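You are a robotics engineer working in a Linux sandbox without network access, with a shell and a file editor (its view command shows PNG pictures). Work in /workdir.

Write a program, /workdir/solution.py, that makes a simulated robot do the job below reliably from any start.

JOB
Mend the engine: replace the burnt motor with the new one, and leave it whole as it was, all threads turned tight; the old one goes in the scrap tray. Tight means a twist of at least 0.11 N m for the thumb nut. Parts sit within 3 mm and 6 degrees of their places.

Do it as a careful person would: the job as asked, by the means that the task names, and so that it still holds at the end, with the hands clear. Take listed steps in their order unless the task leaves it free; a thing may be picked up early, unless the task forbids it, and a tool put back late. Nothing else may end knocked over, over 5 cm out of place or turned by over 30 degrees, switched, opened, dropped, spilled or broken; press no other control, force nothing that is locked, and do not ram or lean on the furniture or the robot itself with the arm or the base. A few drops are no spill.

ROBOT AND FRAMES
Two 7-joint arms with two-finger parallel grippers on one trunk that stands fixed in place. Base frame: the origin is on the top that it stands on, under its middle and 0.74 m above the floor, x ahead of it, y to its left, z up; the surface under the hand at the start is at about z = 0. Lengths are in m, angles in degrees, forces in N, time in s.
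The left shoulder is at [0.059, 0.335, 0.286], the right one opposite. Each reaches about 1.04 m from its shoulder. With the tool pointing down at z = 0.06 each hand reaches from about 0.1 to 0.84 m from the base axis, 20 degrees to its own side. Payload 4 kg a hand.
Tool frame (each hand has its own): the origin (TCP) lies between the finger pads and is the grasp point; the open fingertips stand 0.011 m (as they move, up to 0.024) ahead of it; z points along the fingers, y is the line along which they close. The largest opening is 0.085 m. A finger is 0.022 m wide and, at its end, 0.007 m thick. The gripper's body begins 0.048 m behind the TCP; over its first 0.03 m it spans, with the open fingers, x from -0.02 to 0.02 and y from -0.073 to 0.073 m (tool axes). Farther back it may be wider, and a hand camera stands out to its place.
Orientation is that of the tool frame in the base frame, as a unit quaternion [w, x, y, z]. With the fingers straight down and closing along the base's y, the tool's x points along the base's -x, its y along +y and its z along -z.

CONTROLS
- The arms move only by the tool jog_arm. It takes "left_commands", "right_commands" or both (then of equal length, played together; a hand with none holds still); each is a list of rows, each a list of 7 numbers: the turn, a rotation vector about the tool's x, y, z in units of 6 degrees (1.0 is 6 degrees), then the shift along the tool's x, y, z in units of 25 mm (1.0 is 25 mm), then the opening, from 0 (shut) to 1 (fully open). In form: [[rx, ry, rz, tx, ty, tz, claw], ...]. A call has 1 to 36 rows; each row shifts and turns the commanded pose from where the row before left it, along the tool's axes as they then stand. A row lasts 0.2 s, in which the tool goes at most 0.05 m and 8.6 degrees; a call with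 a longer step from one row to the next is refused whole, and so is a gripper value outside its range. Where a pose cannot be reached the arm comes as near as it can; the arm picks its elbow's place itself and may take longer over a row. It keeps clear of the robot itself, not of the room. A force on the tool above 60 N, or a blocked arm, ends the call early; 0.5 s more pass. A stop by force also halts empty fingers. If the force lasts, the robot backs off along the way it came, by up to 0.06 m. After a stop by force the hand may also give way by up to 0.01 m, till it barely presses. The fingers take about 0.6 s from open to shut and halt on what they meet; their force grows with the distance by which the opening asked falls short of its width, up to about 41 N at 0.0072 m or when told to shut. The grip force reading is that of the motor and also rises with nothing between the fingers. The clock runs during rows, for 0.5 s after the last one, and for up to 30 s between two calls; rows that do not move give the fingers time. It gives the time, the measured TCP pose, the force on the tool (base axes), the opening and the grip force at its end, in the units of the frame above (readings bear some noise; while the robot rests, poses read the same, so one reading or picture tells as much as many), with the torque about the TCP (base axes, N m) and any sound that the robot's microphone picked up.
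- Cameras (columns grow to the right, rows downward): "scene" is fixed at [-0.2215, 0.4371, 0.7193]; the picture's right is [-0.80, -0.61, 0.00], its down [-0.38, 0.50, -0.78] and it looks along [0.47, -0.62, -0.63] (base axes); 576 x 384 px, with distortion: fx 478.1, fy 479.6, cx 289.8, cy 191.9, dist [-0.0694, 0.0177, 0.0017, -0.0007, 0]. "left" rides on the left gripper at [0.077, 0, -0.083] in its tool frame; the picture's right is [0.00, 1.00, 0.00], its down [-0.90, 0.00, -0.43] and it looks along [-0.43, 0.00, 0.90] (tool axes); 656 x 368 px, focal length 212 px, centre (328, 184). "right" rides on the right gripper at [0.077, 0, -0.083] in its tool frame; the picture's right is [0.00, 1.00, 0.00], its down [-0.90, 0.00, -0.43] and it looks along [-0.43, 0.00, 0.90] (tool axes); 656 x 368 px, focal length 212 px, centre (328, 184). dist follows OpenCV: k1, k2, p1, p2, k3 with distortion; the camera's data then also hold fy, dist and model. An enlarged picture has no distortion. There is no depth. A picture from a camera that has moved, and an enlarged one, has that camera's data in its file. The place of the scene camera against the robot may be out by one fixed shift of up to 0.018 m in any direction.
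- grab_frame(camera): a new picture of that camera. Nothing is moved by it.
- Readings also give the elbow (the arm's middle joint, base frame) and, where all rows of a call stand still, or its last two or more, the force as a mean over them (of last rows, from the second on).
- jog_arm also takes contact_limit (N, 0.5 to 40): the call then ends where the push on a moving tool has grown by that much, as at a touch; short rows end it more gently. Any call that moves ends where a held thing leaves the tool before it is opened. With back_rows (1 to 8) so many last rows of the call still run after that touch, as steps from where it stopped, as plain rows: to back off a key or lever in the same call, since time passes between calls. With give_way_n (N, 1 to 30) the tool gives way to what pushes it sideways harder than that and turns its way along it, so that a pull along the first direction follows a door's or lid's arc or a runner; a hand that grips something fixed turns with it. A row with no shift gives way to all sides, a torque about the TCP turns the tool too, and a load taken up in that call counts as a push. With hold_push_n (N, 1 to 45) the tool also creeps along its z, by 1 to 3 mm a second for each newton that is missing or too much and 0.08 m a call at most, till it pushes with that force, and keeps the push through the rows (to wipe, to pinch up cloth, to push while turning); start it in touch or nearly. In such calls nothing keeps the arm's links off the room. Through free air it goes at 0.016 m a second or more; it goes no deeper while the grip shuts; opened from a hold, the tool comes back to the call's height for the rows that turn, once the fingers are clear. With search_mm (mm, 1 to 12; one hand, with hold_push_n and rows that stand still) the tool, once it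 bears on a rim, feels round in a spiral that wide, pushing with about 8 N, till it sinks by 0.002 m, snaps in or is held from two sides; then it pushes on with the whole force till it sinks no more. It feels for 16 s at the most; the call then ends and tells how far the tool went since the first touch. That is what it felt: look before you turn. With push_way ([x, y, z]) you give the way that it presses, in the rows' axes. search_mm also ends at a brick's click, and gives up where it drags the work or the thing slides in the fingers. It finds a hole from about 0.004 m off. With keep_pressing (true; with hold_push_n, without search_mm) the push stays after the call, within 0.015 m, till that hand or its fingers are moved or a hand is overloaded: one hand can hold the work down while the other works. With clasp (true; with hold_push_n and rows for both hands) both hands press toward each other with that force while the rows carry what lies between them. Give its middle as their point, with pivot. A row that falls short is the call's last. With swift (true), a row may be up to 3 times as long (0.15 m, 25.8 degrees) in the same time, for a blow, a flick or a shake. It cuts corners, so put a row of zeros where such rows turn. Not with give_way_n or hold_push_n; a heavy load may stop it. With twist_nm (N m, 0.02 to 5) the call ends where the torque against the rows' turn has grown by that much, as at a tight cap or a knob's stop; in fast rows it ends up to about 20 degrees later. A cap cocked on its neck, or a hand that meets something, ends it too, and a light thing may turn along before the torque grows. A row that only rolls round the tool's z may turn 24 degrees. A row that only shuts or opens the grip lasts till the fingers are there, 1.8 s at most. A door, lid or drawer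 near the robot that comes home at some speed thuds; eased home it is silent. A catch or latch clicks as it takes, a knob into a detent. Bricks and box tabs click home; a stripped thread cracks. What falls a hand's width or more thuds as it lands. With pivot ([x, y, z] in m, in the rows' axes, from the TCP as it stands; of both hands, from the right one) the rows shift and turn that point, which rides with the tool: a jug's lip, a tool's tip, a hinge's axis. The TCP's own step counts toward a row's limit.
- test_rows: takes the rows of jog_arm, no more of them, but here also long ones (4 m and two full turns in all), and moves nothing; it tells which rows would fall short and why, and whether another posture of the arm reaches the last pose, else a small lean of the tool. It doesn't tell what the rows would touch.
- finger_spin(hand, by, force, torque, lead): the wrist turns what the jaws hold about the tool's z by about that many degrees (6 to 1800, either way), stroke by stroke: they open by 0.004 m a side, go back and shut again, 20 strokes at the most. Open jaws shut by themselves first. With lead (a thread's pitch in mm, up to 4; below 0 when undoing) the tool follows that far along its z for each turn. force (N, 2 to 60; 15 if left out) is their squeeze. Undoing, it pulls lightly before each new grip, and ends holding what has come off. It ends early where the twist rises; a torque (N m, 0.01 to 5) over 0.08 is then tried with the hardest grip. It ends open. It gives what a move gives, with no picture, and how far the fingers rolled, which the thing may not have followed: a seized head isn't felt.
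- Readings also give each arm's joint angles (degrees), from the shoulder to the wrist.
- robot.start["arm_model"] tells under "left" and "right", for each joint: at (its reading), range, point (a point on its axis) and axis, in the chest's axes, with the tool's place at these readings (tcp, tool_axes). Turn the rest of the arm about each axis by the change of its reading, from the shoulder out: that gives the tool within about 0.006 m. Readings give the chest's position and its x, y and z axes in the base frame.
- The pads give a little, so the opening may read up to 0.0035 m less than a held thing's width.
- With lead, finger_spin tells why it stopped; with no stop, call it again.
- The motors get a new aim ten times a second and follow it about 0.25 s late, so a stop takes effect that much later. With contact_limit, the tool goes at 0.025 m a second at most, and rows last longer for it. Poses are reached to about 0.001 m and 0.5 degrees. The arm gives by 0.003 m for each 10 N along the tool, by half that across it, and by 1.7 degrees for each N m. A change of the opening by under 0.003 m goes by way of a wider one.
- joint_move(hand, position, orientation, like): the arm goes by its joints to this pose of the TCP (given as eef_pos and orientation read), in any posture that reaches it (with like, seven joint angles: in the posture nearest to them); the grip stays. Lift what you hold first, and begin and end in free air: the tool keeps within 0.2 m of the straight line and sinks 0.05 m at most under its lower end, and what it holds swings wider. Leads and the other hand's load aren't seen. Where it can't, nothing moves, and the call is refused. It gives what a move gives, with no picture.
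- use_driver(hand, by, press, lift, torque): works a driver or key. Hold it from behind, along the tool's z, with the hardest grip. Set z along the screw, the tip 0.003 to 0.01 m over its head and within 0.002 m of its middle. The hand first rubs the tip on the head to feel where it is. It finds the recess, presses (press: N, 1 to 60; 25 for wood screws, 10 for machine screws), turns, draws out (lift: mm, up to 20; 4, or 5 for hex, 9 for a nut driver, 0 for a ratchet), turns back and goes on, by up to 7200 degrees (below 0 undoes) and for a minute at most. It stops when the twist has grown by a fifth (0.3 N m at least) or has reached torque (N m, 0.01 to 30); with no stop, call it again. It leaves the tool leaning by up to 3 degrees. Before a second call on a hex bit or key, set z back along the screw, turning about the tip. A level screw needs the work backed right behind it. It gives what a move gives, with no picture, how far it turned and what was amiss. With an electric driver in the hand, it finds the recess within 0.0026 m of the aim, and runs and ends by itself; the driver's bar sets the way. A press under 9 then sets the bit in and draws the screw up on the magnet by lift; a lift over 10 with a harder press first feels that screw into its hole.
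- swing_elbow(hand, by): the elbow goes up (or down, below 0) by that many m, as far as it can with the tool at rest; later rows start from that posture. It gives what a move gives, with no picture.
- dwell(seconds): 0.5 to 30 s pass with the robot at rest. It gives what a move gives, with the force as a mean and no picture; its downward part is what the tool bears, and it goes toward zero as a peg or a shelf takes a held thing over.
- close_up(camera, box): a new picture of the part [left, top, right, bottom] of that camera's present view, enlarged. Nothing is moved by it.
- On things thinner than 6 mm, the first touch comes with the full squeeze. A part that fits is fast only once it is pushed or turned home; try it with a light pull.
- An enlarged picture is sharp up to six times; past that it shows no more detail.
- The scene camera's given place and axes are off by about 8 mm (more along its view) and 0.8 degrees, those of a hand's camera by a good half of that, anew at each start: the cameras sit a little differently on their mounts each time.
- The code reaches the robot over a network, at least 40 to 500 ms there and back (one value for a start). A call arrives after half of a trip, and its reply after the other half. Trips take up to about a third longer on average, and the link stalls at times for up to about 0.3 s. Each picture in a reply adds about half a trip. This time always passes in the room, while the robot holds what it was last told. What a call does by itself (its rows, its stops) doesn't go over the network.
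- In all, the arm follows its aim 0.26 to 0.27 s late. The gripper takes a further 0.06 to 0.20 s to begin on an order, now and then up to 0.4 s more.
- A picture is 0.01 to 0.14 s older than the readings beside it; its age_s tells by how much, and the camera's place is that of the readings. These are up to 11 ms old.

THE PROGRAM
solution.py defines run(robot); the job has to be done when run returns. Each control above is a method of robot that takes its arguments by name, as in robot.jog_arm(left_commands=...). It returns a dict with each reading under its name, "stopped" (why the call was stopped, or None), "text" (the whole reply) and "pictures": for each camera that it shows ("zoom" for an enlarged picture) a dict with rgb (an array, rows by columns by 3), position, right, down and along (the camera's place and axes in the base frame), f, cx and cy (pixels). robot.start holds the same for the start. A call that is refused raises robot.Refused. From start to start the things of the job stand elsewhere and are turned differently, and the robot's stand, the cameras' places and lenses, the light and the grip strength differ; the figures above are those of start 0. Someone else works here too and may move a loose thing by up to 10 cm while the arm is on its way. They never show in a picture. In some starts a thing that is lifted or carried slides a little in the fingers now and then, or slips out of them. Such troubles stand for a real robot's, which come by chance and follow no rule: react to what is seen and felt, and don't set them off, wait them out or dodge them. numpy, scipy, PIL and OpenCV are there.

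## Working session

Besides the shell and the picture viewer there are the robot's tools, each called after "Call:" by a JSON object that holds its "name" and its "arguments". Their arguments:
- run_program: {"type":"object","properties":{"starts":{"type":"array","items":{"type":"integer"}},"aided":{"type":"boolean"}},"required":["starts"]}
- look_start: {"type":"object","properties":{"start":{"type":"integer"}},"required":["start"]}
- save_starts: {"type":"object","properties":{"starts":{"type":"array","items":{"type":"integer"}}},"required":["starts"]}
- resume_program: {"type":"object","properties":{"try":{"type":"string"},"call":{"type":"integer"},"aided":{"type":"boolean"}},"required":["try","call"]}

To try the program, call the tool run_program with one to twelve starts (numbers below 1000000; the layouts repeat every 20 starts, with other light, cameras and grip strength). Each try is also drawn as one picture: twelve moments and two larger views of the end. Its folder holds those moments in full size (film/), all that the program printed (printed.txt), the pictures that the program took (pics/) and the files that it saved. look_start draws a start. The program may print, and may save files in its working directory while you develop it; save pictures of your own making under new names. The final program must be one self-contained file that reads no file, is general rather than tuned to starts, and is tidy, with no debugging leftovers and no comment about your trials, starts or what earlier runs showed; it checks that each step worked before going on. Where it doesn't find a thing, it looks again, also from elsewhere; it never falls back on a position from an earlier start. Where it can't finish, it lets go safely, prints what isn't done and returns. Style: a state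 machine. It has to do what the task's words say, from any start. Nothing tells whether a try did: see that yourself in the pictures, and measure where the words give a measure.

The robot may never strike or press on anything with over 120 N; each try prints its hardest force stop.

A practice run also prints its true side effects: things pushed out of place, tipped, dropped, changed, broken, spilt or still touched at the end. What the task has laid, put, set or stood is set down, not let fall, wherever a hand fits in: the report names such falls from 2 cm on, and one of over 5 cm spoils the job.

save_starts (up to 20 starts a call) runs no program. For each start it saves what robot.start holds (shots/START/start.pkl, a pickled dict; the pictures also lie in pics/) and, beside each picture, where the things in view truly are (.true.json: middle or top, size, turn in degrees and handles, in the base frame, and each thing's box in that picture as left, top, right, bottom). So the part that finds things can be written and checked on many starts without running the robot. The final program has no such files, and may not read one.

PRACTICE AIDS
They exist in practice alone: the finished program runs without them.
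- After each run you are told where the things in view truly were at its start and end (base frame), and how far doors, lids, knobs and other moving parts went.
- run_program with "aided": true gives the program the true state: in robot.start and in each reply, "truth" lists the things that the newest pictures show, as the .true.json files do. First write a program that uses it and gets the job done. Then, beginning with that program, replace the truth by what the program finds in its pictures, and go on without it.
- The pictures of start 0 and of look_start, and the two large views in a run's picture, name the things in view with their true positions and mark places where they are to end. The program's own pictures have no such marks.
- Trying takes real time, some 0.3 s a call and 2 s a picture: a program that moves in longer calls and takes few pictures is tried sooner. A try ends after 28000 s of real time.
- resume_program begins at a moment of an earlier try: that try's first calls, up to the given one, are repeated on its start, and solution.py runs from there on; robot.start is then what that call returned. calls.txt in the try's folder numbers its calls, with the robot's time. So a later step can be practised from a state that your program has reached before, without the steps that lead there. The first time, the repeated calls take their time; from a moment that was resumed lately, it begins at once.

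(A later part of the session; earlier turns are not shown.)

```bash
cd /workdir && cat src/a_geometry.py src/b_shapes.py src/c_parts.py
```

```text
"""Replaces the burnt motor of a model engine with the new one.

The left hand does the work and finds everything with its own camera, by
matching simple 3-D shapes of the parts to the pictures.  Lengths are in
metres and angles in degrees; a pose is a 4 x 4 matrix in the base frame.
"""
from collections import Counter, namedtuple
from enum import Enum, auto
from functools import lru_cache
from itertools import product

import cv2
import numpy as np
from scipy.optimize import least_squares
from scipy.spatial import cKDTree
from scipy.spatial.transform import Rotation

UP = np.array([0.0, 0.0, 1.0])


class Trouble(Exception):
    """A step did not work out."""


# ---------------------------------------------------------------- geometry

def turn(vector):
    return Rotation.from_rotvec(np.radians(np.asarray(vector, float))).as_matrix()


def turn_of(matrix):
    return np.degrees(Rotation.from_matrix(matrix).as_rotvec())


def frame(place=(0, 0, 0), axes=np.eye(3)):
    pose = np.eye(4)
    pose[:3, :3], pose[:3, 3] = axes, place
    return pose


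def shift(x=0.0, y=0.0, z=0.0, yaw=0.0):
    return frame((x, y, z), turn((0, 0, yaw)))


def raised(pose, height):
    return shift(z=height) @ pose


def twist(step):
    return frame(step[:3], turn(step[3:]))


def inverse(pose):
    return frame(-pose[:3, :3].T @ pose[:3, 3], pose[:3, :3].T)


def carry(pose, points):
    return np.asarray(points, float) @ pose[:3, :3].T + pose[:3, 3]


def heading(pose):
    return np.degrees(np.arctan2(pose[1, 0], pose[0, 0]))


def tilt(pose):
    return np.degrees(np.arccos(np.clip(pose[2, 2], -1, 1)))


def wrap(angle):
    return (angle + 180) % 360 - 180


def apart(a, b):
    """The distance and the angle between two poses."""
    step = inverse(a) @ b
    return np.linalg.norm(step[:3, 3]), np.linalg.norm(turn_of(step[:3, :3]))


def unit(vectors):
    return vectors / np.maximum(np.linalg.norm(vectors, axis=-1, keepdims=True), 1e-12)


# ------------------------------------------------------------------ shapes

def ring(radius, x=0.0, y=0.0, corners=20):
    angles = np.arange(corners) * 2 * np.pi / corners
    return np.c_[x + radius * np.cos(angles), y + radius * np.sin(angles)]


def oblong(x0, x1, y0, y1, radius=0.0):
    if not radius:
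        return np.array([[x1, y1], [x0, y1], [x0, y0], [x1, y0]], float)
    centres = oblong(x0 + radius, x1 - radius, y0 + radius, y1 - radius)
    angles = np.radians(np.arange(4)[:, None] * 90 + np.arange(0, 91, 22.5))
    arcs = centres[:, None] + radius * np.stack([np.cos(angles), np.sin(angles)], -1)
    return arcs.reshape(-1, 2)


ALONG_X = frame(axes=np.array([[0, 0, 1], [1, 0, 0], [0, 1, 0]], float))


class Solid:
    """A convex outline (mm), drawn out from low to high along the z of its frame."""

    def __init__(self, outline, low, high, colour=None, axes=np.eye(4), holes=(), weight=1.0):
        self.outline = np.asarray(outline, float) / 1000
        self.low, self.high = low / 1000, high / 1000
        self.holes = [np.asarray(hole, float) / 1000 for hole in holes]
        self.colour, self.axes, self.weight = colour, axes, weight
        along = unit(np.roll(self.outline, -1, 0) - self.outline)
        self.sides = np.c_[along[:, 1], -along[:, 0], np.zeros(len(along))]
        normals = np.vstack([self.sides, UP, -UP])
        offsets = np.r_[(self.sides[:, :2] * self.outline).sum(1), self.high, -self.low]
        self.normals = normals @ axes[:3, :3].T
        self.offsets = offsets + self.normals @ axes[:3, 3]

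    def gap(self, points):
        """How far the points lie outside; below zero inside."""
        return (points @ self.normals.T - self.offsets).max(-1)

    def hides(self, points, eye):
        """Whether the solid stands between each point and the eye."""
        depth = points @ self.normals.T - self.offsets + 0.0004
        rate = (eye - points) @ self.normals.T
        at = -depth / np.where(abs(rate) < 1e-12, 1e-12, rate)
        enters = np.where(rate < -1e-12, at, 0).max(1)
        leaves = np.where(rate >= -1e-12, at, 1).min(1)
        return np.maximum(enters, 0) < np.minimum(leaves, 1)

    def wire(self, step):
        """Points on the corners and along the edges."""
        rim = np.vstack([np.linspace(a, b, 1 + int(np.linalg.norm(b - a) / step), endpoint=False)
                         for a, b in zip(self.outline, np.roll(self.outline, -1, 0))])
        levels = np.linspace(self.low, self.high, 2 + int((self.high - self.low) / step))
        corners = self.outline[::1 + len(self.outline) // 9]
        return carry(self.axes, [(*point, z) for z in levels[[0, -1]] for point in rim]
                     + [(*point, z) for z in levels[1:-1] for point in corners])

    def edges(self, step):
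        """Rows of: point, direction, the two faces' normals, outline only, weight."""
        rows = []

        def line(a, b, first, second, soft=False, weight=1.0):
            length = np.linalg.norm(b - a)
            count = max(1, round(length / step))
            for k in range(count):
                rows.append([*(a + (b - a) * (k + 0.5) / count), *unit(b - a), *first, *second,
                             soft, weight * self.weight * min(1.0, 2 * length / count / step)])

        for k, corner in enumerate(self.outline):
            following = self.outline[(k + 1) % len(self.outline)]
            for level, face in ((self.high, UP), (self.low, -UP)):
                line(np.r_[corner, level], np.r_[following, level], face, self.sides[k])
            line(np.r_[corner, self.low], np.r_[corner, self.high], self.sides[k - 1],
                 self.sides[k], self.sides[k - 1] @ self.sides[k] > 0.7)
        for hole in self.holes:
            for a, b in zip(hole, np.roll(hole, -1, 0)):
                for level, face in ((self.high, UP), (self.low, -UP)):
                    line(np.r_[a, level], np.r_[b, level], face, face, weight=1.5)
        return self.placed(np.array(rows), 4)

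    def faces(self, step):
        """Rows of: point, normal."""
        rows = []
        least, most = self.outline.min(0), self.outline.max(0)
        grid = [np.linspace(a, b, 2 * max(2, round((b - a) / step)) + 1)[1::2]
                for a, b in zip([*least, self.low], [*most, self.high])]
        for point in ((x, y) for x in grid[0] for y in grid[1]):
            inside = (self.sides[:, :2] * (point - self.outline)).sum(1).max() < -0.0008
            if inside and not any(np.all(abs(point - h.mean(0)) < np.ptp(h, axis=0) / 2 + 0.001)
                                  for h in self.holes):
                rows += [[*point, self.high, *UP], [*point, self.low, *-UP]]
        loop = np.vstack([self.outline, self.outline[:1]])
        way = np.r_[0, np.cumsum(np.linalg.norm(np.diff(loop, axis=0), axis=1))]
        for at in np.arange(step / 2, way[-1], step):
            point = [np.interp(at, way, loop[:, k]) for k in (0, 1)]
            rows += [[*point, z, *self.sides[np.searchsorted(way, at) - 1]] for z in grid[2]]
        return self.placed(np.array(rows), 2)

    def placed(self, rows, triples):
        for k in range(0, 3 * triples, 3):
            rows[:, k:k + 3] = rows[:, k:k + 3] @ self.axes[:3, :3].T
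        rows[:, :3] += self.axes[:3, 3]
        return rows


def box(x0, x1, y0, y1, z0, z1, colour=None, radius=0.0, **more):
    return Solid(oblong(x0, x1, y0, y1, radius), z0, z1, colour, **more)


class Shape:
    """Solids that make up a thing, with points on its edges and on its coloured faces."""

    def __init__(self, *solids, step=0.003):
        self.solids = solids
        edges = [self.outer(s, s.edges(step)) for s in solids if s.weight]
        self.edges = np.vstack(edges) if edges else np.zeros((0, 14))
        faces = [(s.colour, self.outer(s, s.faces(1.6 * step))) for s in solids if s.colour]
        self.faces = np.vstack([rows for _, rows in faces]) if faces else np.zeros((0, 6))
        self.colours = np.array([colour for colour, rows in faces for _ in rows])
        self.points = np.vstack([solid.wire(0.012) for solid in solids])
        self.centre = (self.points.min(0) + self.points.max(0)) / 2
        self.radius = np.linalg.norm(self.points - self.centre, axis=1).max()

    def outer(self, solid, rows):
        """The rows whose points are not buried in another solid."""
        keep = np.ones(len(rows), bool)
        for other in self.solids:
            if other is not solid:
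                keep &= other.gap(rows[:, :3]) > -0.0002
        return rows[keep]

    def gap(self, pose, points):
        local = carry(inverse(pose), points)
        return np.min([solid.gap(local) for solid in self.solids], 0)

    def top(self, pose, places):
        """The height of the shape's upper side over each place, or zero."""
        heights = np.zeros(len(places))
        for solid in self.solids:
            normals = solid.normals @ pose[:3, :3].T
            rest = solid.offsets + normals @ pose[:3, 3] - places[:, :2] @ normals[:, :2].T
            upward = normals[:, 2] > 0.05
            height = (rest[:, upward] / normals[upward, 2]).min(1)
            inside = (height[:, None] * normals[:, 2] <= rest + 1e-6).all(1)
            heights = np.maximum(heights, height * inside)
        return heights

    def lowest(self, pose):
        return (self.points @ pose[2, :3]).min() + pose[2, 3]

    def hides(self, pose, points, eye):
        back = inverse(pose)
        local, eye = carry(back, points), carry(back, eye)
        return np.any([solid.hides(local, eye) for solid in self.solids], 0)



def gap_between(shape, pose, others):
    """The least gap between a shape and some (shape, pose) pairs, up to 3 cm."""
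    points, least = carry(pose, shape.points), 0.03
    for other, place in others:
        theirs = carry(place, other.points)
        if max((points.min(0) - theirs.max(0)).max(), (theirs.min(0) - points.max(0)).max()) < least:
            least = min(least, other.gap(place, points).min(), shape.gap(pose, theirs).min())
    return least

# The engine's frame lies on the table midway between the two studs, with x toward
# the engine's front.  A part's frame lies in the middle of its foot.
STUD = 48
STUD_TIP = 0.115
NUT_TOPS = np.array([[-STUD, 0, 122], [STUD, 0, 122]]) / 1000


def stud_holes(radius):
    return [ring(radius, x, corners=14) for x in (-STUD, STUD)]


def nut_solids(x=0, z=0):
    return (Solid(ring(10.9, x), z + 6, z + 16, 'brass', holes=[ring(3, x, corners=12)]),
            Solid(ring(6, x, corners=12), z, z + 6, weight=0))


def stud_solids():
    return [Solid(ring(radius, x, corners=12), low, high, weight=weight) for x in (-STUD, STUD)
            for radius, low, high, weight in ((2.5, 43, 113.5, 2), (1.7, 113.5, 115, 1))]


def motor_shape(can, band, wheel):
    outline = oblong(-12, 12, 4, 26, 6.5)
    return Shape(box(-20, 20, -12, 12, 0, 3.5, weight=0.5),
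                 Solid(outline, -19, 14, can, ALONG_X),
                 Solid(outline, 14, 19, band, ALONG_X),
                 Solid(ring(9, 0, 15), 21, 31, wheel, ALONG_X),
                 Solid(ring(4, 0, 15, 12), -33, -21, 'brown', ALONG_X, weight=0.5), step=0.002)


NUT = Shape(*nut_solids(), step=0.002)
NEW_MOTOR = motor_shape('grey', 'blue', 'brass')
BURNT_MOTOR = motor_shape('dark', 'dark', 'dark')
CLAMP = Shape(box(-56, 56, -12, 12, 10, 15, 'orange', 2, holes=stud_holes(3.25)),
              box(-56, -39, -12, 12, 0, 10, weight=0.3), box(39, 56, -12, 12, 0, 10, weight=0.3))
BALLAST = Shape(box(-58, 58, -17, 17, 0, 12, 'grey', 2, holes=stud_holes(3.25)))
CIRCUIT = Shape(box(-56, 56, -15, 15, 7, 9, 'green', 2, holes=stud_holes(3.25)),
                box(-9, 9, -9, 9, 9, 12, weight=0.5), box(-32, -18, -5, 5, 9, 11, weight=0.5),
                box(18, 32, -5, 5, 9, 11, weight=0.5), box(-54, 54, -12, 12, 0, 7, weight=0))
BODY = Shape(box(-86, 69.5, -21, 21, 0, 63, 'blue', holes=stud_holes(4.25)),
             box(-135, -86, -26, 26, 0, 77, weight=0),
             box(-136, -85, -28, 28, 77, 81, 'grey', weight=0.4), step=0.004)
NUT_PAIR = Shape(*nut_solids(-STUD, 106), *nut_solids(STUD, 106),
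                 box(-86, 69.5, -21, 21, 60, 106, 'blue', weight=0), step=0.002)
ENGINE = Shape(*NUT_PAIR.solids[:4], box(-86, 69.5, -21, 21, 43, 106, 'blue'),
               box(-136, -85, -28, 28, 120, 124, 'grey'), step=0.004)
CHASSIS = Shape(box(-136.5, 73.5, -28, 28, 40, 43, 'dark'), box(-145, 82, -24, 24, 9, 40, weight=0),
                box(-24, 24, -16, 16, 43, 45.5, holes=[oblong(-20.5, 20.5, -12.5, 12.5)]), *stud_solids())
TRAY = Shape(box(-42, 42, -51, 51, 0, 4, 'red', weight=0.3),
             box(-45, -42, -54, 54, 0, 20), box(42, 45, -54, 54, 0, 20),
             box(-45, 45, -54, -51, 0, 20), box(-45, 45, 51, 54, 0, 20), step=0.005)
SERVICE_BOARD = Shape(box(-266, 204, -75, 75, 0, 9, 'wood', 3),
                      box(-113, 51, -38, 38, 9, 21, weight=0), step=0.008)
LEAFLET = Shape(Solid([[-96, 0], [96, 0], [96, 265], [92, 265]], -210, 210, axes=ALONG_X, weight=0),
                box(-210, 210, 0, 325, 0, 1, 'grey', axes=twist([0, -0.096, 0, 54.6, 0, 0])), step=0.012)
WALL = Shape(box(-700, 700, 540, 600, 0, 500, weight=0))
ROBOT_FOOT = Shape(Solid(ring(48), 0, 90, weight=0), box(-90, 52, -30, 30, 70, 120, weight=0),
                   box(-120, 25, -20, 20, 105, 500, weight=0),
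                   Solid(ring(52, 60, 330), 0, 330, weight=0), Solid(ring(52, 60, -330), 0, 330, weight=0))


def fingertip(opening):
    """How far the fingertips stand ahead of the tool's origin."""
    return np.sqrt(0.0575 ** 2 - (opening / 2 - 0.0057) ** 2) - 0.033


def gripper(opening):
    """The hand's shape in the tool frame."""
    return gripper_shape(round(1000 * np.clip(opening, 0, 0.085)))


@lru_cache(None)
def gripper_shape(opening):
    half, end = opening / 2, 1000 * fingertip(opening / 1000)
    links = np.array([[half + 7, end - 12], [half, end - 38], [12, -60], [40, -66],
                      [half / 2 + 52, -48], [half + 15, end - 15]])
    return Shape(box(-11, 11, half, half + 7.5, end - 38, end, weight=0),
                 box(-11, 11, -half - 7.5, -half, end - 38, end, weight=0),
                 Solid(links, -17, 17, axes=ALONG_X, weight=0),
                 Solid(links[::-1] * (-1, 1), -17, 17, axes=ALONG_X, weight=0),
                 box(-30, 30, -43, 43, -90, -50, weight=0), Solid(ring(46, corners=12), -330, -90, weight=0))


CAMERA_HOUSINGS = Shape(box(30, 100, -24, 24, -130, -70, weight=0), box(30, 80, -48, 48, -195, -150, weight=0))
```

```bash
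cd /workdir && cat src/d_vision.py src/e_hand.py
```

```text
# ------------------------------------------------------------------ vision

HUES = {'blue': (200, 245, 0.45), 'green': (105, 170, 0.3), 'orange': (15, 45, 0.6),
        'brass': (22, 66, 0.5), 'brown': (5, 42, 0.5), 'red': (-18, 12, 0.5),
        'wood': (28, 58, 0.25)}


class Picture:
    """One picture, the pose of its camera, and the things that may block its view."""

    def __init__(self, data, mount=np.eye(4), blockers=()):
        self.rgb = np.ascontiguousarray(data['rgb'])
        self.given = frame(data['position'], np.c_[data['right'], data['down'], data['along']])
        self.pose = self.given @ mount
        self.focal, self.centre = data['f'], np.array([data['cx'], data['cy']]) - 0.5
        self.size = np.array(self.rgb.shape[1::-1])
        self.own_blockers = self.blockers = list(blockers)
        self.maps = {}

    @property
    def eye(self):
        return self.pose[:3, 3]

    def project(self, points):
        local = (points - self.eye) @ self.pose[:3, :3]
        return self.centre + self.focal * local[..., :2] / np.maximum(local[..., 2:], 1e-3)

    def shows(self, pixels):
        return np.all((pixels > 2) & (pixels < self.size - 3), -1)

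    def clear(self, points):
        """Whether each point is in the picture with nothing known in front of it."""
        seen = self.shows(self.project(points))
        for shape, pose in self.blockers:
            seen &= ~shape.hides(pose, points, self.eye)
        return seen

    def on_level(self, pixels, z):
        rays = np.c_[(pixels - self.centre) / self.focal, np.ones(len(pixels))] @ self.pose[:3, :3].T
        return self.eye + rays * ((z - self.eye[2]) / np.minimum(rays[:, 2], -1e-3))[:, None]

    def pixels_per_metre(self, point):
        return self.focal / max((point - self.eye) @ self.pose[:3, 2], 0.03)

    @staticmethod
    def sample(image, pixels):
        flat = pixels.reshape(-1, 2).astype(np.float32)
        padded = np.resize(flat, (-(-max(len(flat), 1) // 1024), 1024, 2)) if len(flat) else \
            np.zeros((1, 1, 2), np.float32)
        values = cv2.remap(image, padded, None, cv2.INTER_LINEAR)
        return values.reshape(-1, *image.shape[2:])[:len(flat)].reshape(*pixels.shape[:-1], *image.shape[2:])

    def slopes(self, blur):
        """Products of the colour slopes, scaled so that a sharp step gives its height squared."""
        blur = round(1.4 ** round(np.log(max(blur, 0.9)) / np.log(1.4)), 2)
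        if blur not in self.maps:
            smooth = cv2.GaussianBlur(np.log(self.rgb.astype(np.float32) + 20), (0, 0), blur)
            scale = np.hypot(blur, 0.8) * 2.5 / 8
            dx = cv2.Sobel(smooth, cv2.CV_32F, 1, 0, scale=scale)
            dy = cv2.Sobel(smooth, cv2.CV_32F, 0, 1, scale=scale)
            self.maps[blur] = np.dstack([(dx * dx).mean(2), (dx * dy).mean(2), (dy * dy).mean(2)])
        return self.maps[blur]

    def steps(self, pixels, across, blur):
        """The squared colour steps across and along lines through the pixels."""
        xx, xy, yy = np.moveaxis(self.sample(self.slopes(blur), pixels), -1, 0)
        nx, ny = across[..., 0], across[..., 1]
        over = xx * nx * nx + 2 * xy * nx * ny + yy * ny * ny
        return over, xx + yy - over

    def edginess(self, pixels, across, blur):
        over, along = self.steps(pixels, across, blur)
        return (over - along) / (over + along + 0.015)

    def likeness(self, colour):
        """How much each pixel looks like the colour, from 0 to 1."""
        if colour not in self.maps:
            smooth = cv2.GaussianBlur(self.rgb.astype(np.float32) / 255, (0, 0), 1.0)
            hue, saturation, value = cv2.split(cv2.cvtColor(smooth, cv2.COLOR_RGB2HSV))
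            saturation = saturation * value / (value + 0.015)
            if colour == 'grey':
                like = np.clip((0.42 - saturation) / 0.12, 0, 1) * np.clip((value - 0.07) / 0.05, 0, 1)
            elif colour == 'dark':
                like = np.clip((0.45 - value) / 0.15, 0, 1)
            else:
                low, high, least = HUES[colour]
                inside = (high - low) / 2 - abs(wrap(hue - (low + high) / 2))
                like = np.clip(inside / 6 + 1, 0, 1) * np.clip((saturation - least) / 0.12 + 1, 0, 1)
            self.maps[colour] = like.astype(np.float32)
        return self.maps[colour]


def facing(edges, eye):
    """Which edges face an eye (or each of many) that is given in the shape's frame."""
    sight = eye[..., None, :] - edges[:, :3]
    first, second = (sight * edges[:, 6:9]).sum(-1) > 0, (sight * edges[:, 9:12]).sum(-1) > 0
    return np.where(edges[:, 12] > 0, first ^ second, first | second)


def seen_edges(shape, pose, picture):
    edges = shape.edges[facing(shape.edges, carry(inverse(pose), picture.eye))]
    points = carry(pose, edges[:, :3])
    return edges[picture.clear(points) & ~shape.hides(pose, points, picture.eye)]


def drawn(picture, points, directions):
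    """Pixels of points on lines, the lines' normals there, and how little they are foreshortened."""
    pixels = picture.project(points)
    along = picture.project(points + 0.0005 * directions) - pixels
    full = np.linalg.norm(np.cross(unit(points - picture.eye), directions), axis=-1)
    return pixels, unit(along)[..., ::-1] * (1, -1), full


def match(shape, pose, pictures):
    """How well the edges and the colours of a shape at a pose agree with the pictures, 0 to 1."""
    marks = []
    for picture in pictures:
        edges = seen_edges(shape, pose, picture)
        if len(edges) < 12:
            continue
        pixels, across, full = drawn(picture, carry(pose, edges[:, :3]), edges[:, 3:6] @ pose[:3, :3].T)
        blur = 0.0003 * picture.pixels_per_metre(pose[:3, 3])
        edge = np.average(picture.edginess(pixels, across, blur), weights=edges[:, 13] * full + 1e-9)
        marks.append(max(edge, 0) * (0.2 + 0.8 * colour_match(shape, pose, picture)))
    return float(np.mean(marks)) if marks else 0.0


def colour_match(shape, pose, picture):
    points = carry(pose, shape.faces[:, :3])
    square = (unit(picture.eye - points) * (shape.faces[:, 3:] @ pose[:3, :3].T)).sum(1)
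    seen = (square > 0.3) & picture.clear(points) & ~shape.hides(pose, points, picture.eye)
    marks = [picture.sample(picture.likeness(colour),
                            picture.project(points[seen & (shape.colours == colour)])).mean()
             for colour in set(shape.colours[seen])]
    return float(np.mean(marks)) if marks else 0.5


def refine(shape, pose, pictures, freedom, reach=0.003, pivot=None):
    """Moves a shape's edges onto those of the pictures.

    freedom is the doubt about the pose: three lengths in mm and three angles, along the
    base's axes about the shape's middle, or else in the frame of the pivot.
    """
    pivot = frame(carry(pose, shape.centre)) if pivot is None else pivot
    doubt = np.r_[np.array(freedom[:3]) / 1000, freedom[3:]]
    moved = np.zeros(6)
    for width in np.geomspace(reach, 0.00035, 2 + int(2.5 * np.log(reach / 0.00035))):
        rates, offsets, strengths, weights, spreads = [], [], [], [], []
        for picture in pictures:
            edges = seen_edges(shape, pose, picture)
            if not len(edges):
                continue
            points = carry(pose, edges[:, :3])
            pixels, across, full = drawn(picture, points, edges[:, 3:6] @ pose[:3, :3].T)
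            scale = picture.pixels_per_metre(points.mean(0))
            spread = max(width * scale, 0.9)
            push = np.stack([((picture.project(points + 1e-4 * axis) - pixels) * across).sum(1) / 1e-4
                             for axis in pivot[:3, :3].T], 1)
            ladder = np.linspace(-2.5, 2.5, 25) * spread
            over, along = picture.steps(pixels[:, None] + ladder[:, None] * across[:, None],
                                        across[:, None], spread / 3.5)
            size = np.sqrt(np.maximum(over, 0))
            before, at, after = size[:, :-2], size[:, 1:-1], size[:, 2:]
            peak = (at >= before) & (at > after)
            rest = 0.5 * (before - after) / np.minimum(before - 2 * at + after, -1e-9)
            strength = np.clip((over - along) / (over + along + 0.03), 0, 1)[:, 1:-1] * peak
            rates.append(np.c_[push, np.radians(np.cross(carry(inverse(pivot), points), push))] / spread)
            offsets.append((ladder[1:-1] + rest * peak * (ladder[1] - ladder[0])) / spread)
            strengths.append(strength ** 2)
            weights.append(edges[:, 13] * full)
        if not rates:
            break
        rates, offsets, strengths = np.vstack(rates), np.vstack(offsets), np.vstack(strengths)
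        weights, step = np.concatenate(weights), np.zeros(6)
        for _ in range(8):
            pull = strengths * np.exp(-0.5 * (offsets - (rates @ step)[:, None]) ** 2)
            pull *= (weights / (pull.sum(1) + 0.15))[:, None]
            normal = 0.3 * (rates.T * pull.sum(1)) @ rates + np.diag(doubt ** -2.0)
            step = np.linalg.solve(normal, 0.3 * rates.T @ (pull * offsets).sum(1) - moved / doubt ** 2)
        pose, moved = pivot @ twist(step) @ inverse(pivot) @ pose, moved + step
    return pose


def rough_marks(shape, poses, picture, blur):
    """A quick, blurred match of many poses to one picture."""
    edges = shape.edges[np.random.default_rng(0).permutation(len(shape.edges))]
    middle = carry(inverse(poses[len(poses) // 2]), picture.eye)
    top = poses[0][2, :3]
    edges = edges[np.where(edges[:, 12] > 0, facing(edges, middle),
                           np.maximum(edges[:, 6:9] @ top, edges[:, 9:12] @ top) > 0.5)]
    edges = edges[~shape.hides(np.eye(4), edges[:, :3], top)][:70]
    faces = np.flatnonzero(shape.faces[:, 3:] @ top > 0.5)
    faces = faces[~shape.hides(np.eye(4), shape.faces[faces, :3], top)]
    pixel_blur = blur * picture.pixels_per_metre(poses[:, :3, 3].mean(0))
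    marks = []
    for some in np.array_split(poses, 1 + len(poses) // 4000):
        axes, places = some[:, :3, :3].transpose(0, 2, 1), some[:, None, :3, 3]
        pixels, across, _ = drawn(picture, edges[:, :3] @ axes + places, edges[:, 3:6] @ axes)
        edge = picture.edginess(pixels, across, pixel_blur) @ edges[:, 13] / edges[:, 13].sum()
        colours = []
        for colour in sorted(set(shape.colours[faces])):
            points = shape.faces[faces[shape.colours[faces] == colour], :3]
            points = points[::1 + len(points) // 14]
            colours.append(picture.sample(picture.likeness(colour),
                                          picture.project(points @ axes + places)).mean(1))
        marks.append((np.maximum(edge, 0) + 0.1) * (0.1 + (np.prod(colours, 0) if colours else 1)))
    return np.concatenate(marks)


def best_of(shape, guesses, pictures, freedom, blur=0.002, keep=3, pivot=None):
    """Refines the most likely of many guessed poses; gives (mark, pose) pairs, the best first.

    guesses is a list of arrays of poses; those of one array have the same side up.
    """
    found = []
    for poses in (poses for poses in guesses if len(poses)):
        marks = sum(rough_marks(shape, poses, picture, blur) for picture in pictures)
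        for _ in range(keep):
            k = marks.argmax()
            if marks[k] <= 0:
                break
            found.append((marks[k], poses[k]))
            near = np.linalg.norm(poses[:, :3, 3] - poses[k, :3, 3], axis=1) < 3 * blur
            alike = (poses[:, :3, :3] * poses[k, :3, :3]).sum((1, 2)) > 2.9
            marks = np.where(near & alike, 0, marks)
    found.sort(key=lambda pair: -pair[0])
    poses = [refine(shape, pose, pictures, freedom, 1.2 * blur, pivot) for _, pose in found[:3 * keep]]
    return sorted(((match(shape, pose, pictures), pose) for pose in poses), key=lambda pair: -pair[0])


def lattice(places, yaws, rest=np.eye(4)):
    """The poses of a thing that lies as in rest, at every one of the places and yaws."""
    poses = np.tile(np.array([shift(yaw=yaw) @ rest for yaw in yaws]), (len(places), 1, 1))
    poses[:, :3, 3] += np.repeat(places, len(yaws), 0)
    return poses


def disc(centre, radius, step):
    line = np.arange(-int(radius / step), int(radius / step) + 1) * step
    offsets = np.stack(np.meshgrid(line, line, [0.0]), -1).reshape(-1, 3)
    return np.asarray(centre, float) + offsets[np.linalg.norm(offsets, axis=1) <= radius]



def around(pose, radius, swing=0):
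    """Poses that lie beside a pose and are turned a little against it."""
    return lattice(disc(pose[:3, 3], radius, 0.003), np.arange(-swing, swing + 1, 4), frame(axes=pose[:3, :3]))


def calibrate(pictures, seen, engine):
    """How the camera sits on its mount and where the engine stands, from the nuts' tops in several views."""
    def misses(values):
        tops = carry(shift(values[6], values[7], 0, values[8]), NUT_TOPS)
        errors = []
        for picture, pixels in zip(pictures, seen):
            picture.pose = picture.given @ twist(values[:6])
            errors += list((picture.project(tops) - pixels).ravel() / picture.focal / 0.001)
        return np.r_[errors, values[:3] / 0.006, values[3:6] / 0.7]

    best = least_squares(misses, np.r_[np.zeros(6), engine[:2, 3], heading(engine)],
                         x_scale=[1e-3] * 3 + [0.3] * 3 + [1e-3] * 2 + [0.3]).x
    if misses(best)[:-6].std() > 3:
        raise Trouble('the views of the engine do not agree')
    return twist(best[:6]), shift(best[6], best[7], 0, best[8])


# -------------------------------------------------------------------- hand

WIDEST = 0.085
PITCH = 0.0008
DOWN = np.diag([1.0, -1.0, -1.0])


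def pointing(place, yaw, lean=(0, 0)):
    """A tool pose: fingers down with the camera's side toward yaw, then leant over."""
    return frame(place, turn([*lean, 0]) @ turn([0, 0, yaw]) @ DOWN)


def stance(pose, near):
    """A tool pose as place, yaw and lean, with the yaw counted to lie closest to near."""
    axis = np.cross(-UP, pose[:3, 2])
    lean = unit(axis) * np.degrees(np.arctan2(np.linalg.norm(axis), -pose[2, 2]))
    yaw = heading(turn(-lean) @ pose[:3, :3])
    return np.r_[pose[:3, 3], near + wrap(yaw - near), lean[:2]]


class Hand:
    """One arm and its gripper."""

    def __init__(self, robot, side):
        self.robot, self.side = robot, side
        self.sign = 1 if side == 'left' else -1
        self.shoulder = np.array([0.06, 0.33 * self.sign, 0.286])
        self.read(robot.start)
        self.width = min(self.opening, WIDEST)

    def read(self, reply):
        w, x, y, z = reply[self.side + '_orientation']
        self.pose = frame(reply[self.side + '_eef_pos'], Rotation.from_quat([x, y, z, w]).as_matrix())
        self.opening = reply[self.side + '_opening']
        roll = reply[self.side + '_joint angles'][6]
        self.yaw = stance(self.pose, self.bearing(self.pose) - self.sign * roll)[3]
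        return reply

    def to_wrist(self, pose):
        return carry(pose, (0, 0, -0.31)) - self.shoulder

    def bearing(self, pose):
        """The yaw at which the wrist is in the middle of its range."""
        x, y, _ = self.to_wrist(pose)
        return np.degrees(np.arctan2(y, x))

    def wound(self, pose):
        return abs(wrap(stance(pose, 0)[3] - self.bearing(pose)))

    def in_range(self, pose):
        return 0.255 < np.linalg.norm(self.to_wrist(pose)) < 0.715

    def course(self, goals, step=0.035, rate=7.5):
        """The poses, one for each row, that lead from here through the goals."""
        poses, here = [], stance(self.pose, self.yaw)
        for goal in goals:
            there = stance(goal, here[3])
            if abs(there[3] - self.bearing(goal)) > 183:
                there = stance(goal, self.bearing(goal))
            way = there - here
            count = max(np.linalg.norm(way[:3]) / step, (abs(way[3]) + np.hypot(*way[4:])) / rate)
            stops = np.linspace(here, there, 2 + int(count - 1e-6))[1:]
            poses += [pointing(stop[:3], stop[3], stop[4:]) for stop in stops]
            here = there
        return poses

    def row(self, rotation=(0, 0, 0), move=(0, 0, 0)):
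        return [*(float(v) / 6 for v in rotation), *(float(v) / 0.025 for v in move),
                float(np.clip(self.width / WIDEST, 0, 1))]

    def rows(self, poses):
        steps = [inverse(a) @ b for a, b in zip([self.pose, *poses], poses)]
        return [self.row(turn_of(step[:3, :3]), step[:3, 3]) for step in steps]

    def call(self, control, **arguments):
        try:
            return getattr(self.robot, control)(**arguments)
        except self.robot.Refused as refusal:
            raise Trouble(f'{control} was refused: {refusal}') from None

    def play(self, rows, **options):
        """Runs rows; gives the reason if they were stopped."""
        return self.read(self.call('jog_arm', **{self.side + '_commands': rows}, **options))['stopped']

    def go(self, *goals, step=0.035, **options):
        """Moves through the goals; gives the reason if the move was stopped."""
        while goals:
            poses = self.course(goals, step * 1.001, 7.51)
            stopped = self.play(self.rows(poses[:36]), **options)
            if stopped:
                return stopped
            goals = poses[36:]
        return None

    def reach(self, *goals, **options):
        """Moves through the goals and makes sure of having come to the last."""
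        for _ in range(2):
            stopped = self.go(*goals, **options)
            distance, angle = apart(self.pose, goals[-1])
            if distance < 0.003 and angle < 1.5:
                return
            if stopped or distance > 0.03:
                break
            goals = goals[-1:]
        raise Trouble(f'the hand did not get there ({stopped or "out of reach"})')

    def settle(self, goal, within=0.0007):
        for _ in range(4):
            distance, angle = apart(self.pose, goal)
            if distance < within and angle < 0.4:
                return
            self.go(goal)

    def can_reach(self, *goals):
        rows = self.rows(self.course(goals, 0.08, 20))
        return 'every row is in reach' in self.call('test_rows', **{self.side + '_commands': rows})['text']

    def grip(self, width):
        self.width = min(width, WIDEST)
        self.play([self.row()])

    def roll(self, angle, rate, lead=0.0, **options):
        """Rolls about the tool's z, following a thread; gives the angle that it went."""
        count = 1 + int(abs(angle) / rate - 1e-6)
        before = self.yaw
        self.play([self.row((0, 0, angle / count), (0, 0, lead * angle / 360 / count))] * count, **options)
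        return abs(self.yaw - before)

    def feel_in(self):
        """Presses lightly and feels round for the place where the load sinks in."""
        self.play([self.row()] * 2, hold_push_n=8, search_mm=3)

    def tighten(self, torque):
        """Turns what lies between the fingers till it takes the torque; tells whether it did."""
        reply = self.read(self.call('finger_spin', hand=self.side, by=120, force=20, torque=torque,
                                    lead=1000 * PITCH))
        self.width = min(self.opening, WIDEST)
        return 'rose to the torque' in reply['text']
```

```bash
cd /workdir && cat src/f_bench.py src/g_sight.py
```

```text
# ------------------------------------------------------------------- bench

CLEAR = 0.012          # gap kept from everything while travelling
SPREAD = 0.016         # how much wider than a part the fingers open
FLAT = (4, 4, 0.3, 0.3, 0.3, 4)
FREE = (4, 4, 4, 8, 8, 8)
UPRIGHT, ON_SIDE, OVERTURNED = [(0, 0, 0)], [(90, 0, 0), (-90, 0, 0)], [(180, 0, 0)]

# The line along which the fingers close, the width there, its middle, and how far
# the fingertips go past that middle; in the part's frame and in mm.
Grip = namedtuple('Grip', 'axis width middle overlap')
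# The tool's pose in the part's frame, the width between the fingers, and whether
# the part can be fitted from this hold.
Hold = namedtuple('Hold', 'tool width ready')


class Thing:
    """Something on the bench.  Its pose is None while that is not known."""

    def __init__(self, name, shape, colour=None, rests=UPRIGHT, pose=None):
        self.name, self.shape, self.colour = name, shape, colour
        self.rests = [self.grounded(twist([0, 0, 0, *rest])) for rest in rests]
        self.pose, self.last = pose, None

    def grounded(self, pose):
        """The pose moved so that the thing lies on the level zero, over the origin."""
        x, y, _ = carry(pose, self.shape.centre)
        return shift(-x, -y, -self.shape.lowest(pose)) @ pose

    def middle(self, pose=None):
        return carry(self.pose if pose is None else pose, self.shape.centre)

    def settled(self, pose, level):
        """The pose on a level that is nearest to a pose and in which the thing lies still."""
        rest = max(self.rests, key=lambda rest: rest[2, :3] @ pose[2, :3])
        return shift(*self.middle(pose)[:2], level, heading(pose @ inverse(rest))) @ rest

    def lose(self):
        if self.pose is not None:
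            self.pose, self.last = None, self.pose


class Part(Thing):
    """A part of the engine.

    level is its place in the stack and home its pose in the engine's frame; spot is where
    it is laid aside if there is room, in the service board's frame.
    """

    def __init__(self, name, shape, colour, level, home, spot, grips, rests=UPRIGHT + ON_SIDE + OVERTURNED,
                 reversible=False):
        super().__init__(name, shape, colour, rests)
        self.level, self.home, self.spot, self.grips = level, home, (*spot, 0), grips
        self.reversible = reversible

    def can_fit_from(self, grip):
        return grip is self.grips[0]

    def setting(self, tool):
        """How the part is set down most nearly upright from a hold.

        Gives a cost, the rest that it comes to, and its pose as the fingers open.
        """
        ways = []
        for rest in self.rests:
            axes = rest[:3, :3] @ tool[:3, :3]
            pitch = np.degrees(np.arctan2(axes[2, 0], -axes[2, 2]))
            excess = pitch - np.clip(pitch, -35, 50)
            cost = tilt(rest) + abs(excess) + 9 * max(abs(excess) - 15, 0) + 900 * max(abs(axes[2, 1]) - 0.2, 0)
            ways.append((cost, rest, -excess * axes[:, 1]))
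        cost, rest, tipping = min(ways, key=lambda way: way[0])
        return cost, rest, self.grounded(frame(axes=turn(tipping)) @ rest)

    def holds(self, pose):
        """The ways to hold the part as it lies, with their costs, the most useful first."""
        ways = []
        for grip in self.grips:
            axis = np.array(grip.axis, float)
            top = UP if abs(axis[2]) < 0.5 else np.array([1.0, 0, 0])
            backs = Rotation.from_rotvec(np.radians(np.arange(0, 360, 5))[:, None] * axis).apply(top)
            for back, side in product(backs[backs @ pose[2, :3] > 0.62], (-1, 1)):
                axes = np.c_[np.cross(back, side * axis), side * axis, -back]
                ready = self.can_fit_from(grip) and back[2] > 0.999
                cost = 0 if ready else 100 + self.setting(frame(axes=axes))[0]
                ways.append((cost + 20 * (1 - back @ pose[2, :3]) + (side > 0), grip, axes, ready))
        for cost, grip, axes, ready in sorted(ways, key=lambda way: way[0]):
            width = grip.width / 1000
            for along, less in product((0, 0.005, -0.005), (0, 0.002, 0.004, 0.006)):
                depth = grip.overlap / 1000 - less - fingertip(width)
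                if grip.overlap / 1000 - less >= 0.002:
                    place = np.array(grip.middle) / 1000 + axes @ (along, 0, depth)
                    yield cost, Hold(frame(place, axes), width, ready)


class Nut(Part):
    TURNS = 6.1

    def __init__(self, name, x, spot):
        grips = [Grip(turn((0, 0, yaw))[1], 22, (0, 0, 11), 9) for yaw in range(0, 180, 30)]
        super().__init__(name, NUT, 'brass', 5, shift(x / 1000, 0, 0.106), spot,
                         grips + [Grip(UP, 16, (0, 0, 8), 7)], UPRIGHT + ON_SIDE[:1] + OVERTURNED)
        self.turns, self.tight = self.TURNS, False

    def can_fit_from(self, grip):
        return grip is not self.grips[-1]


class Bench:
    """What stands where, and where there is room for the hand."""

    def __init__(self, hand):
        self.hand = hand
        across, along = (0, 1, 0), (1, 0, 0)
        motor_grips = [Grip(across, 24, (0, 0, 15), 7), Grip(along, 64, (-1, 0, 15), 6),
                       Grip(UP, 26, (0, 0, 13), 7)]
        self.burnt = Part('burnt motor', BURNT_MOTOR, 'dark', 0, shift(z=0.043), (-0.48, 0.15), motor_grips)
        self.motor = Part('new motor', NEW_MOTOR, 'blue', 0, shift(z=0.043), (-0.48, 0.15), motor_grips)
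        self.nuts = [Nut('front nut', STUD, (-0.36, 0.29)), Nut('rear nut', -STUD, (-0.36, 0.24))]
        self.body = Part('body', BODY, 'blue', 4, shift(z=0.043), (-0.455, 0.435),
                         [Grip(across, 42, (-31, 0, 50), 12.4), Grip(UP, 63, (-31, 0, 31.5), 12)])
        self.stack = [
            self.motor,
            Part('clamp', CLAMP, 'orange', 1, shift(z=0.059), (-0.46, 0.23),
                 [Grip(across, 24, (0, 0, 12.5), 5.5)], reversible=True),
            Part('ballast block', BALLAST, 'grey', 2, shift(z=0.074), (-0.46, 0.283),
                 [Grip(across, 34, (0, 0, 6), 4)], UPRIGHT + ON_SIDE[:1], reversible=True),
            Part('circuit board', CIRCUIT, 'green', 3, shift(z=0.086), (-0.46, 0.34),
                 [Grip(across, 30, (0, 0, 8), 6)], UPRIGHT + OVERTURNED, reversible=True),
            self.body, *self.nuts[::-1]]
        self.chassis = Thing('chassis', CHASSIS, 'dark')
        self.tray = Thing('scrap tray', TRAY, 'red')
        self.board = Thing('service board', SERVICE_BOARD)
        self.leaflet = Thing('leaflet', LEAFLET)
        self.wall = Thing('wall', WALL)
        self.things = [Thing('robot', ROBOT_FOOT, pose=np.eye(4)), self.wall, self.leaflet, self.board,
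                       self.tray, self.chassis, self.burnt, *self.stack]
        self.held, self.hold = None, None
        self.spare_room = None

    def others(self, *left_out):
        return [(thing.shape, thing.pose) for thing in self.things
                if thing.pose is not None and thing is not self.held and thing not in left_out]

    def floor(self, places, *left_out):
        return np.max([shape.top(pose, places) for shape, pose in self.others(*left_out)], 0)

    def home(self, part):
        return self.chassis.pose @ part.home

    def at_home(self, part):
        if part.pose is None or part is self.held:
            return False
        step = inverse(self.home(part)) @ part.pose
        angle = tilt(step) / 2 if part in self.nuts else np.linalg.norm(turn_of(step[:3, :3]))
        return np.hypot(*step[:2, 3]) < 0.0024 and abs(step[2, 3]) < 0.0017 and angle < 4

    def on_engine(self, part):
        if part.pose is None or part is self.held:
            return False
        x, y, z = carry(inverse(self.chassis.pose), part.middle())
        return -0.14 < x < 0.08 and abs(y) < 0.035 and z > 0.04

    def scrapped(self):
        if self.burnt.pose is None or self.burnt is self.held:
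            return False
        x, y, z = carry(inverse(self.tray.pose), self.burnt.middle())
        return abs(x) < 0.03 and abs(y) < 0.04 and z < 0.022

    def move_engine(self, pose):
        for part in (self.burnt, *self.stack):
            if self.on_engine(part):
                part.pose = pose @ inverse(self.chassis.pose) @ part.pose
        self.chassis.pose = pose

    @staticmethod
    def gap(shapes, others):
        return min(min(gap_between(shape, pose, others), shape.lowest(pose)) for shape, pose in shapes)

    def hand_room(self, tool, opening, others):
        return self.gap([(gripper(opening), tool), (CAMERA_HOUSINGS, tool)], others)

    def room(self, tool):
        """The gap round the hand, with its load, at a pose."""
        others = self.others()
        least = self.hand_room(tool, max(self.hand.opening, self.hand.width), others)
        if self.held:
            least = min(least, self.gap([(self.held.shape, tool @ inverse(self.hold.tool))], others))
        return least

    def route(self, goal):
        """The poses of the shortest clear way to a tool pose."""
        start = self.hand.pose
        margin = min(CLEAR, self.room(start), self.room(goal)) - 0.002
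        direct = self.hand.course([goal])
        halfway = direct[len(direct) // 2][:3, :3]
        lowest = max(start[2, 3], goal[2, 3])
        gates = [None, *product((0.2, 0.28, 0.36), (0.1, 0.25, 0.38, 0.5))]
        routes = [[goal]]
        for gate, level in product(gates, [lowest] + [z for z in (0.14, 0.2, 0.27, 0.38) if z > lowest]):
            middle = [frame((*gate, level), halfway)] if gate else []
            ups = [[raised(end, level - end[2, 3])] if level > end[2, 3] + 0.005 else [] for end in (start, goal)]
            routes.append([*ups[0], *middle, *ups[1], goal])
            if gate:
                routes.append([*middle, goal])
        routes.sort(key=lambda poses: np.linalg.norm(np.diff([p[:3, 3] for p in [start, *poses]], axis=0), axis=1).sum())
        for poses in routes:
            course = self.hand.course(poses, 0.02)
            if all(self.hand.in_range(pose) for pose in course[2:]) and \
                    all(self.room(pose) >= margin for pose in course[3::6] + course):
                return poses
        raise Trouble('there is no clear way for the hand')

    @staticmethod
    def hover(tool):
        """The pose from which the hand looks at a part and goes in."""
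        return tool @ shift(z=-np.clip(0.135 - tool[2, 3], 0.045, 0.085))

    def usable(self, tool, width, others, margin):
        """Whether the open hand can come to a pose and go away from it."""
        hover = self.hover(tool)
        return self.hand.wound(tool) < 166 and self.hand.in_range(tool) and self.hand.in_range(hover) and all(
            self.hand_room(tool + (hover - tool) * share, width + SPREAD, others) >= margin
            for share in (0, 0.25, 0.5, 0.75, 1))

    def free_holds(self, part, pose, dearest=np.inf, margin=0.0012):
        """The holds for which there is room, the most useful first."""
        others = self.others(part)
        for cost, hold in part.holds(pose):
            if cost > dearest:
                return
            tool, lying = pose @ hold.tool, part.setting(hold.tool)[2]
            if self.hand_room(lying @ hold.tool, hold.width, []) >= margin and \
                    self.usable(tool, hold.width, others + [(part.shape, pose)], margin) and \
                    self.hand_room(tool, hold.width, others) >= margin - 0.002:
                yield hold

    def bare(self, part, pose):
        """Whether the table looked bare where the part would lie."""
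        picture = self.spare_room
        points = carry(pose, part.shape.points[::3]) * (1, 1, 0)
        pixels = picture.project(points + 0.015 * unit(points - points.mean(0)))
        slopes = picture.sample(picture.slopes(1.4), pixels)
        return (picture.shows(pixels) & (picture.sample(picture.likeness('grey'), pixels) > 0.5)
                & (slopes[:, 0] + slopes[:, 2] < 0.1)).all()

    def free_places(self):
        """Poses on the table at which the held part can be let go and well taken up again."""
        part, hold, others = self.held, self.hold, self.others()
        _, rest, lying = part.setting(hold.tool)
        margin = min(0.0012, self.hand_room(lying @ hold.tool, hold.width + SPREAD, []) - 0.0005)
        spot = carry(self.board.pose, part.spot) * (1, 1, 0)
        places = sorted(disc(spot, 0.2, 0.015), key=lambda place: np.linalg.norm(place - spot))
        for place, yaw in product(places, (0, 180, 90, -90)):
            site = shift(*place, yaw=heading(self.board.pose) + yaw)
            if self.bare(part, site @ rest) and gap_between(part.shape, site @ rest, others) >= 0.02 and \
                    self.usable(site @ lying @ hold.tool, hold.width, others, margin) and \
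                    any(self.free_holds(part, site @ rest, 99 + max(tilt(rest) - 40, 0))):
                yield site @ lying


# ----------------------------------------------------------------- looking

SURE, LIKELY = 0.36, 0.15      # marks from which a match is believed, or worth a closer look


class Worker:
    """The left hand at the bench: it travels, looks and measures."""

    def __init__(self, robot):
        self.hand = Hand(robot, 'left')
        self.bench = Bench(self.hand)
        self.lens = Picture(robot.grab_frame(camera='left')['pictures']['left'])
        self.camera = inverse(self.hand.pose) @ self.lens.given
        self.mount = np.eye(4)
        self.searches = []

    def back_off(self):
        """Rises till the hand and its load stand clear of everything."""
        heights = np.arange(0, 0.15, 0.005)
        rooms = []
        for height in heights:
            rooms.append(min(self.bench.room(raised(self.hand.pose, height)), CLEAR))
            if rooms[-1] == CLEAR:
                break
        if np.argmax(rooms):
            goal = raised(self.hand.pose, heights[np.argmax(rooms)])
            if self.hand.go(goal, step=0.005, contact_limit=7):
                raise Trouble('the hand was held back as it rose')

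    def travel(self, goal, width=None):
        self.back_off()
        if width is not None:
            self.hand.width = min(width, WIDEST)
        self.hand.reach(*self.bench.route(goal))

    def look(self, points, margin=0.015):
        """A picture of the part of the view that holds the points."""
        self.lens.pose = self.hand.pose @ self.camera @ self.mount
        size, pixels = self.lens.size, self.lens.project(points)
        margin *= self.lens.pixels_per_metre(points.mean(0))
        low, high = np.clip([pixels.min(0) - margin, pixels.max(0) + margin], 0, size)
        span = size * np.clip(((high - low) / size).max(), 0.2, 1)
        corner = np.clip((low + high - span) / 2, 0, size - span)
        reply = self.hand.call('close_up', camera='left', box=[round(v) for v in (*corner, *corner + span)])
        return Picture(reply['pictures']['zoom'], self.mount, [(gripper(self.hand.opening), self.hand.pose)])

    def look_at(self, thing, margin=0.015):
        return self.look(carry(thing.pose, thing.shape.points), margin)

    def viewpoint(self, point, heights, eyes=()):
        """The nearest tool pose from which a point is seen, and not as from any of the eyes."""
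        bench, hand = self.bench, self.hand
        others, choices = bench.others(), []
        top = np.r_[point[:2], max(point[2], bench.floor(point[None])[0] + 0.005)]
        for yaw, height, ahead, aside in product(range(0, 360, 45), heights, (0, -0.04, 0.04), (0.05, -0.05)):
            tool = shift(*point, yaw=heading(bench.board.pose) + yaw) @ pointing((ahead, aside, height), 0)
            swing = abs(stance(tool, hand.bearing(tool))[3] - hand.yaw)
            cost = apart(tool, hand.pose)[0] + 0.001 * swing + 3 * height + 2 * abs(ahead) + 0.05 * (yaw % 180 > 0)
            choices.append((cost, tool))
        for _, tool in sorted(choices, key=lambda choice: choice[0]):
            eye = carry(tool, self.camera[:3, 3])
            if hand.in_range(tool) and hand.wound(tool) < 166 and \
                    all(unit(eye - point) @ unit(other - point) < 0.91 for other in eyes) and \
                    not any(shape.hides(pose, top[None], eye)[0] for shape, pose in others) and \
                    bench.hand_room(tool, WIDEST, others) >= CLEAR:
                return tool
        return None

    def two_views(self, points, margin=0.015):
        middle, pictures = (points.min(0) + points.max(0)) / 2, []
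        for _ in range(2):
            tool = self.viewpoint(middle, (0.11, 0.15, 0.2, 0.26), [picture.eye for picture in pictures])
            if tool is None:
                raise Trouble('there is no place to look from')
            self.travel(tool, WIDEST)
            pictures.append(self.look(points, margin))
        return pictures

    def fits(self, thing, guesses, pictures, freedom, **options):
        """The best matches of a thing to the pictures, as (mark, pose) pairs."""
        for picture in pictures:
            picture.blockers = picture.own_blockers + self.bench.others(thing)
        return best_of(thing.shape, guesses, pictures, freedom, **options) or [(0.0, None)]

    def confirm(self, thing, pictures, freedom=FLAT, radius=0.018):
        """Measures a thing close to where it is taken to be; tells whether it is there."""
        guesses = [thing.pose[None], around(thing.pose, radius, 0 if thing.shape is NUT else 4)]
        mark, pose = self.fits(thing, guesses, pictures, freedom, keep=2)[0]
        if mark >= SURE:
            self.place(thing, pose)
        return mark >= SURE

    def place(self, thing, pose):
        if thing is self.bench.chassis:
            self.bench.move_engine(pose)
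        else:
            thing.pose = pose

    def guesses(self, thing, places):
        """Every way in which a thing may lie at these places or hang on the studs."""
        bench = self.bench
        places = np.c_[places[:, :2], bench.floor(places, thing)]
        yaws = np.arange(0, 360, np.clip(np.degrees(0.0045 / thing.shape.radius), 3, 12))
        guesses = [lattice(places[places[:, 2] < 0.13], yaws, rest) for rest in thing.rests]
        if isinstance(thing, Part) and len(places):
            homes = [bench.home(part) for part in (bench.burnt, *bench.stack) if part.shape is thing.shape]
            hanging = [raised(home, z) for home in homes for z in np.arange(0, STUD_TIP + 0.003 - home[2, 3], 0.003)
                       if np.linalg.norm(places[:, :2] - thing.middle(home)[:2], axis=1).min() < 0.02]
            guesses.append(np.array(hanging))
        return guesses

    def sightings(self, thing, picture, centre, radius):
        """Poses at which a picture seems to show a thing, the most likely first."""
        places = disc(centre, radius, 0.004)
        places[:, 2] = self.bench.floor(places, thing) + 0.012
        picture.blockers = picture.own_blockers + self.bench.others(thing)
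        places = places[picture.clear(places)]
        tinted = places[picture.sample(picture.likeness(thing.colour), picture.project(places)) > 0.4]
        if not len(tinted):
            return []
        places = places[cKDTree(tinted[:, :2]).query(places[:, :2])[0] < 0.022]
        found = self.fits(thing, self.guesses(thing, places), [picture], FLAT, blur=0.003, keep=4)
        return [pose for mark, pose in found if mark >= LIKELY]

    def inspect(self, thing, pose):
        """Takes a close look at a sighting from two sides; tells whether it is the thing."""
        pictures = self.two_views(carry(pose, thing.shape.points), 0.025)
        guesses = self.guesses(thing, disc(thing.middle(pose), 0.015, 0.003))
        mark, pose = self.fits(thing, guesses, pictures, FREE, keep=4)[0]
        if mark < SURE:
            return False
        if getattr(thing, 'reversible', False):
            pose = min(pose, pose @ shift(yaw=180), key=lambda way: apart(way, thing.last)[1])
        thing.pose = self.levelled(thing, pose, pictures)
        return True

    def levelled(self, thing, pose, pictures):
        """The pose laid flat on what is under it, if it nearly lies so."""
        flat = thing.settled(pose, self.bench.floor(thing.middle(pose)[None], thing)[0])
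        distance, angle = apart(pose, flat)
        return refine(thing.shape, flat, pictures, FLAT, 0.001) if distance < 0.0025 and angle < 5 else pose

    def search(self, thing):
        """Searches round the place where a thing was last, and then all over the bench."""
        last = thing.middle(thing.last)
        lookouts = carry(self.bench.board.pose, [(-0.15, 0, 0), (0.1, 0, 0), (-0.35, 0.15, 0), (-0.43, 0.35, 0)])
        checked = []
        for centre in [last * (1, 1, 0), *sorted(lookouts, key=lambda place: np.linalg.norm(place - last))]:
            eyes = [eye for place, eye in self.searches if np.linalg.norm(place - centre) < 0.05]
            tool = self.viewpoint(centre, (0.24, 0.3, 0.36), eyes)
            if tool is None:
                continue
            self.travel(tool, WIDEST)
            picture = self.look(disc(centre, 0.15, 0.03))
            self.searches.append((centre, picture.eye))
            for pose in self.sightings(thing, picture, centre, 0.2)[:4]:
                if all(np.linalg.norm(thing.middle(pose) - place) > 0.015 for place in checked):
                    checked.append(thing.middle(pose))
                    if self.inspect(thing, pose):
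                        self.searches.clear()
                        return
        raise Trouble(f'the {thing.name} is not to be seen')

    def check_hold(self):
        """Measures how the held part sits in the fingers; tells whether it has stayed put."""
        part, hold, hand = self.bench.held, self.bench.hold, self.hand
        part.pose = hand.pose @ inverse(hold.tool)
        picture = self.look_at(part, 0.012)
        pads = hand.pose @ shift(z=0.014)
        slides = [shift(x, 0, z) for x, z in product(np.arange(-0.012, 0.013, 0.002), np.arange(-0.004, 0.015, 0.002))]
        guesses = [part.pose[None]] + [pads @ np.array(slides) @ twist([0, 0, 0, 0, pitch, 0]) @ inverse(pads) @ part.pose
                                       for pitch in (0, -5, 5, -10, 10, -17, 17, -25, 25, -35, 35)]
        mark, pose = self.fits(part, guesses, [picture], (3, 0.4, 3, 0.5, 5, 0.7), keep=1, pivot=pads)[0]
        step = inverse(pads) @ pose @ inverse(part.pose) @ pads if mark >= SURE else np.eye(4)
        angle = np.linalg.norm(turn_of(step[:3, :3]))
        stayed = np.linalg.norm(step[:3, 3]) < 0.0015 and angle < (4 if part.shape is NUT else 2)
        if stayed:
            pose = refine(part.shape, part.pose, [picture], (0.7, 0.1, 0.1, 0.1, 0.2, 0.1), 0.001, pads)
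        part.pose = pose
        self.bench.hold = hold._replace(tool=inverse(pose) @ hand.pose, ready=hold.ready and mark >= SURE and angle < 10)
        return stayed
```

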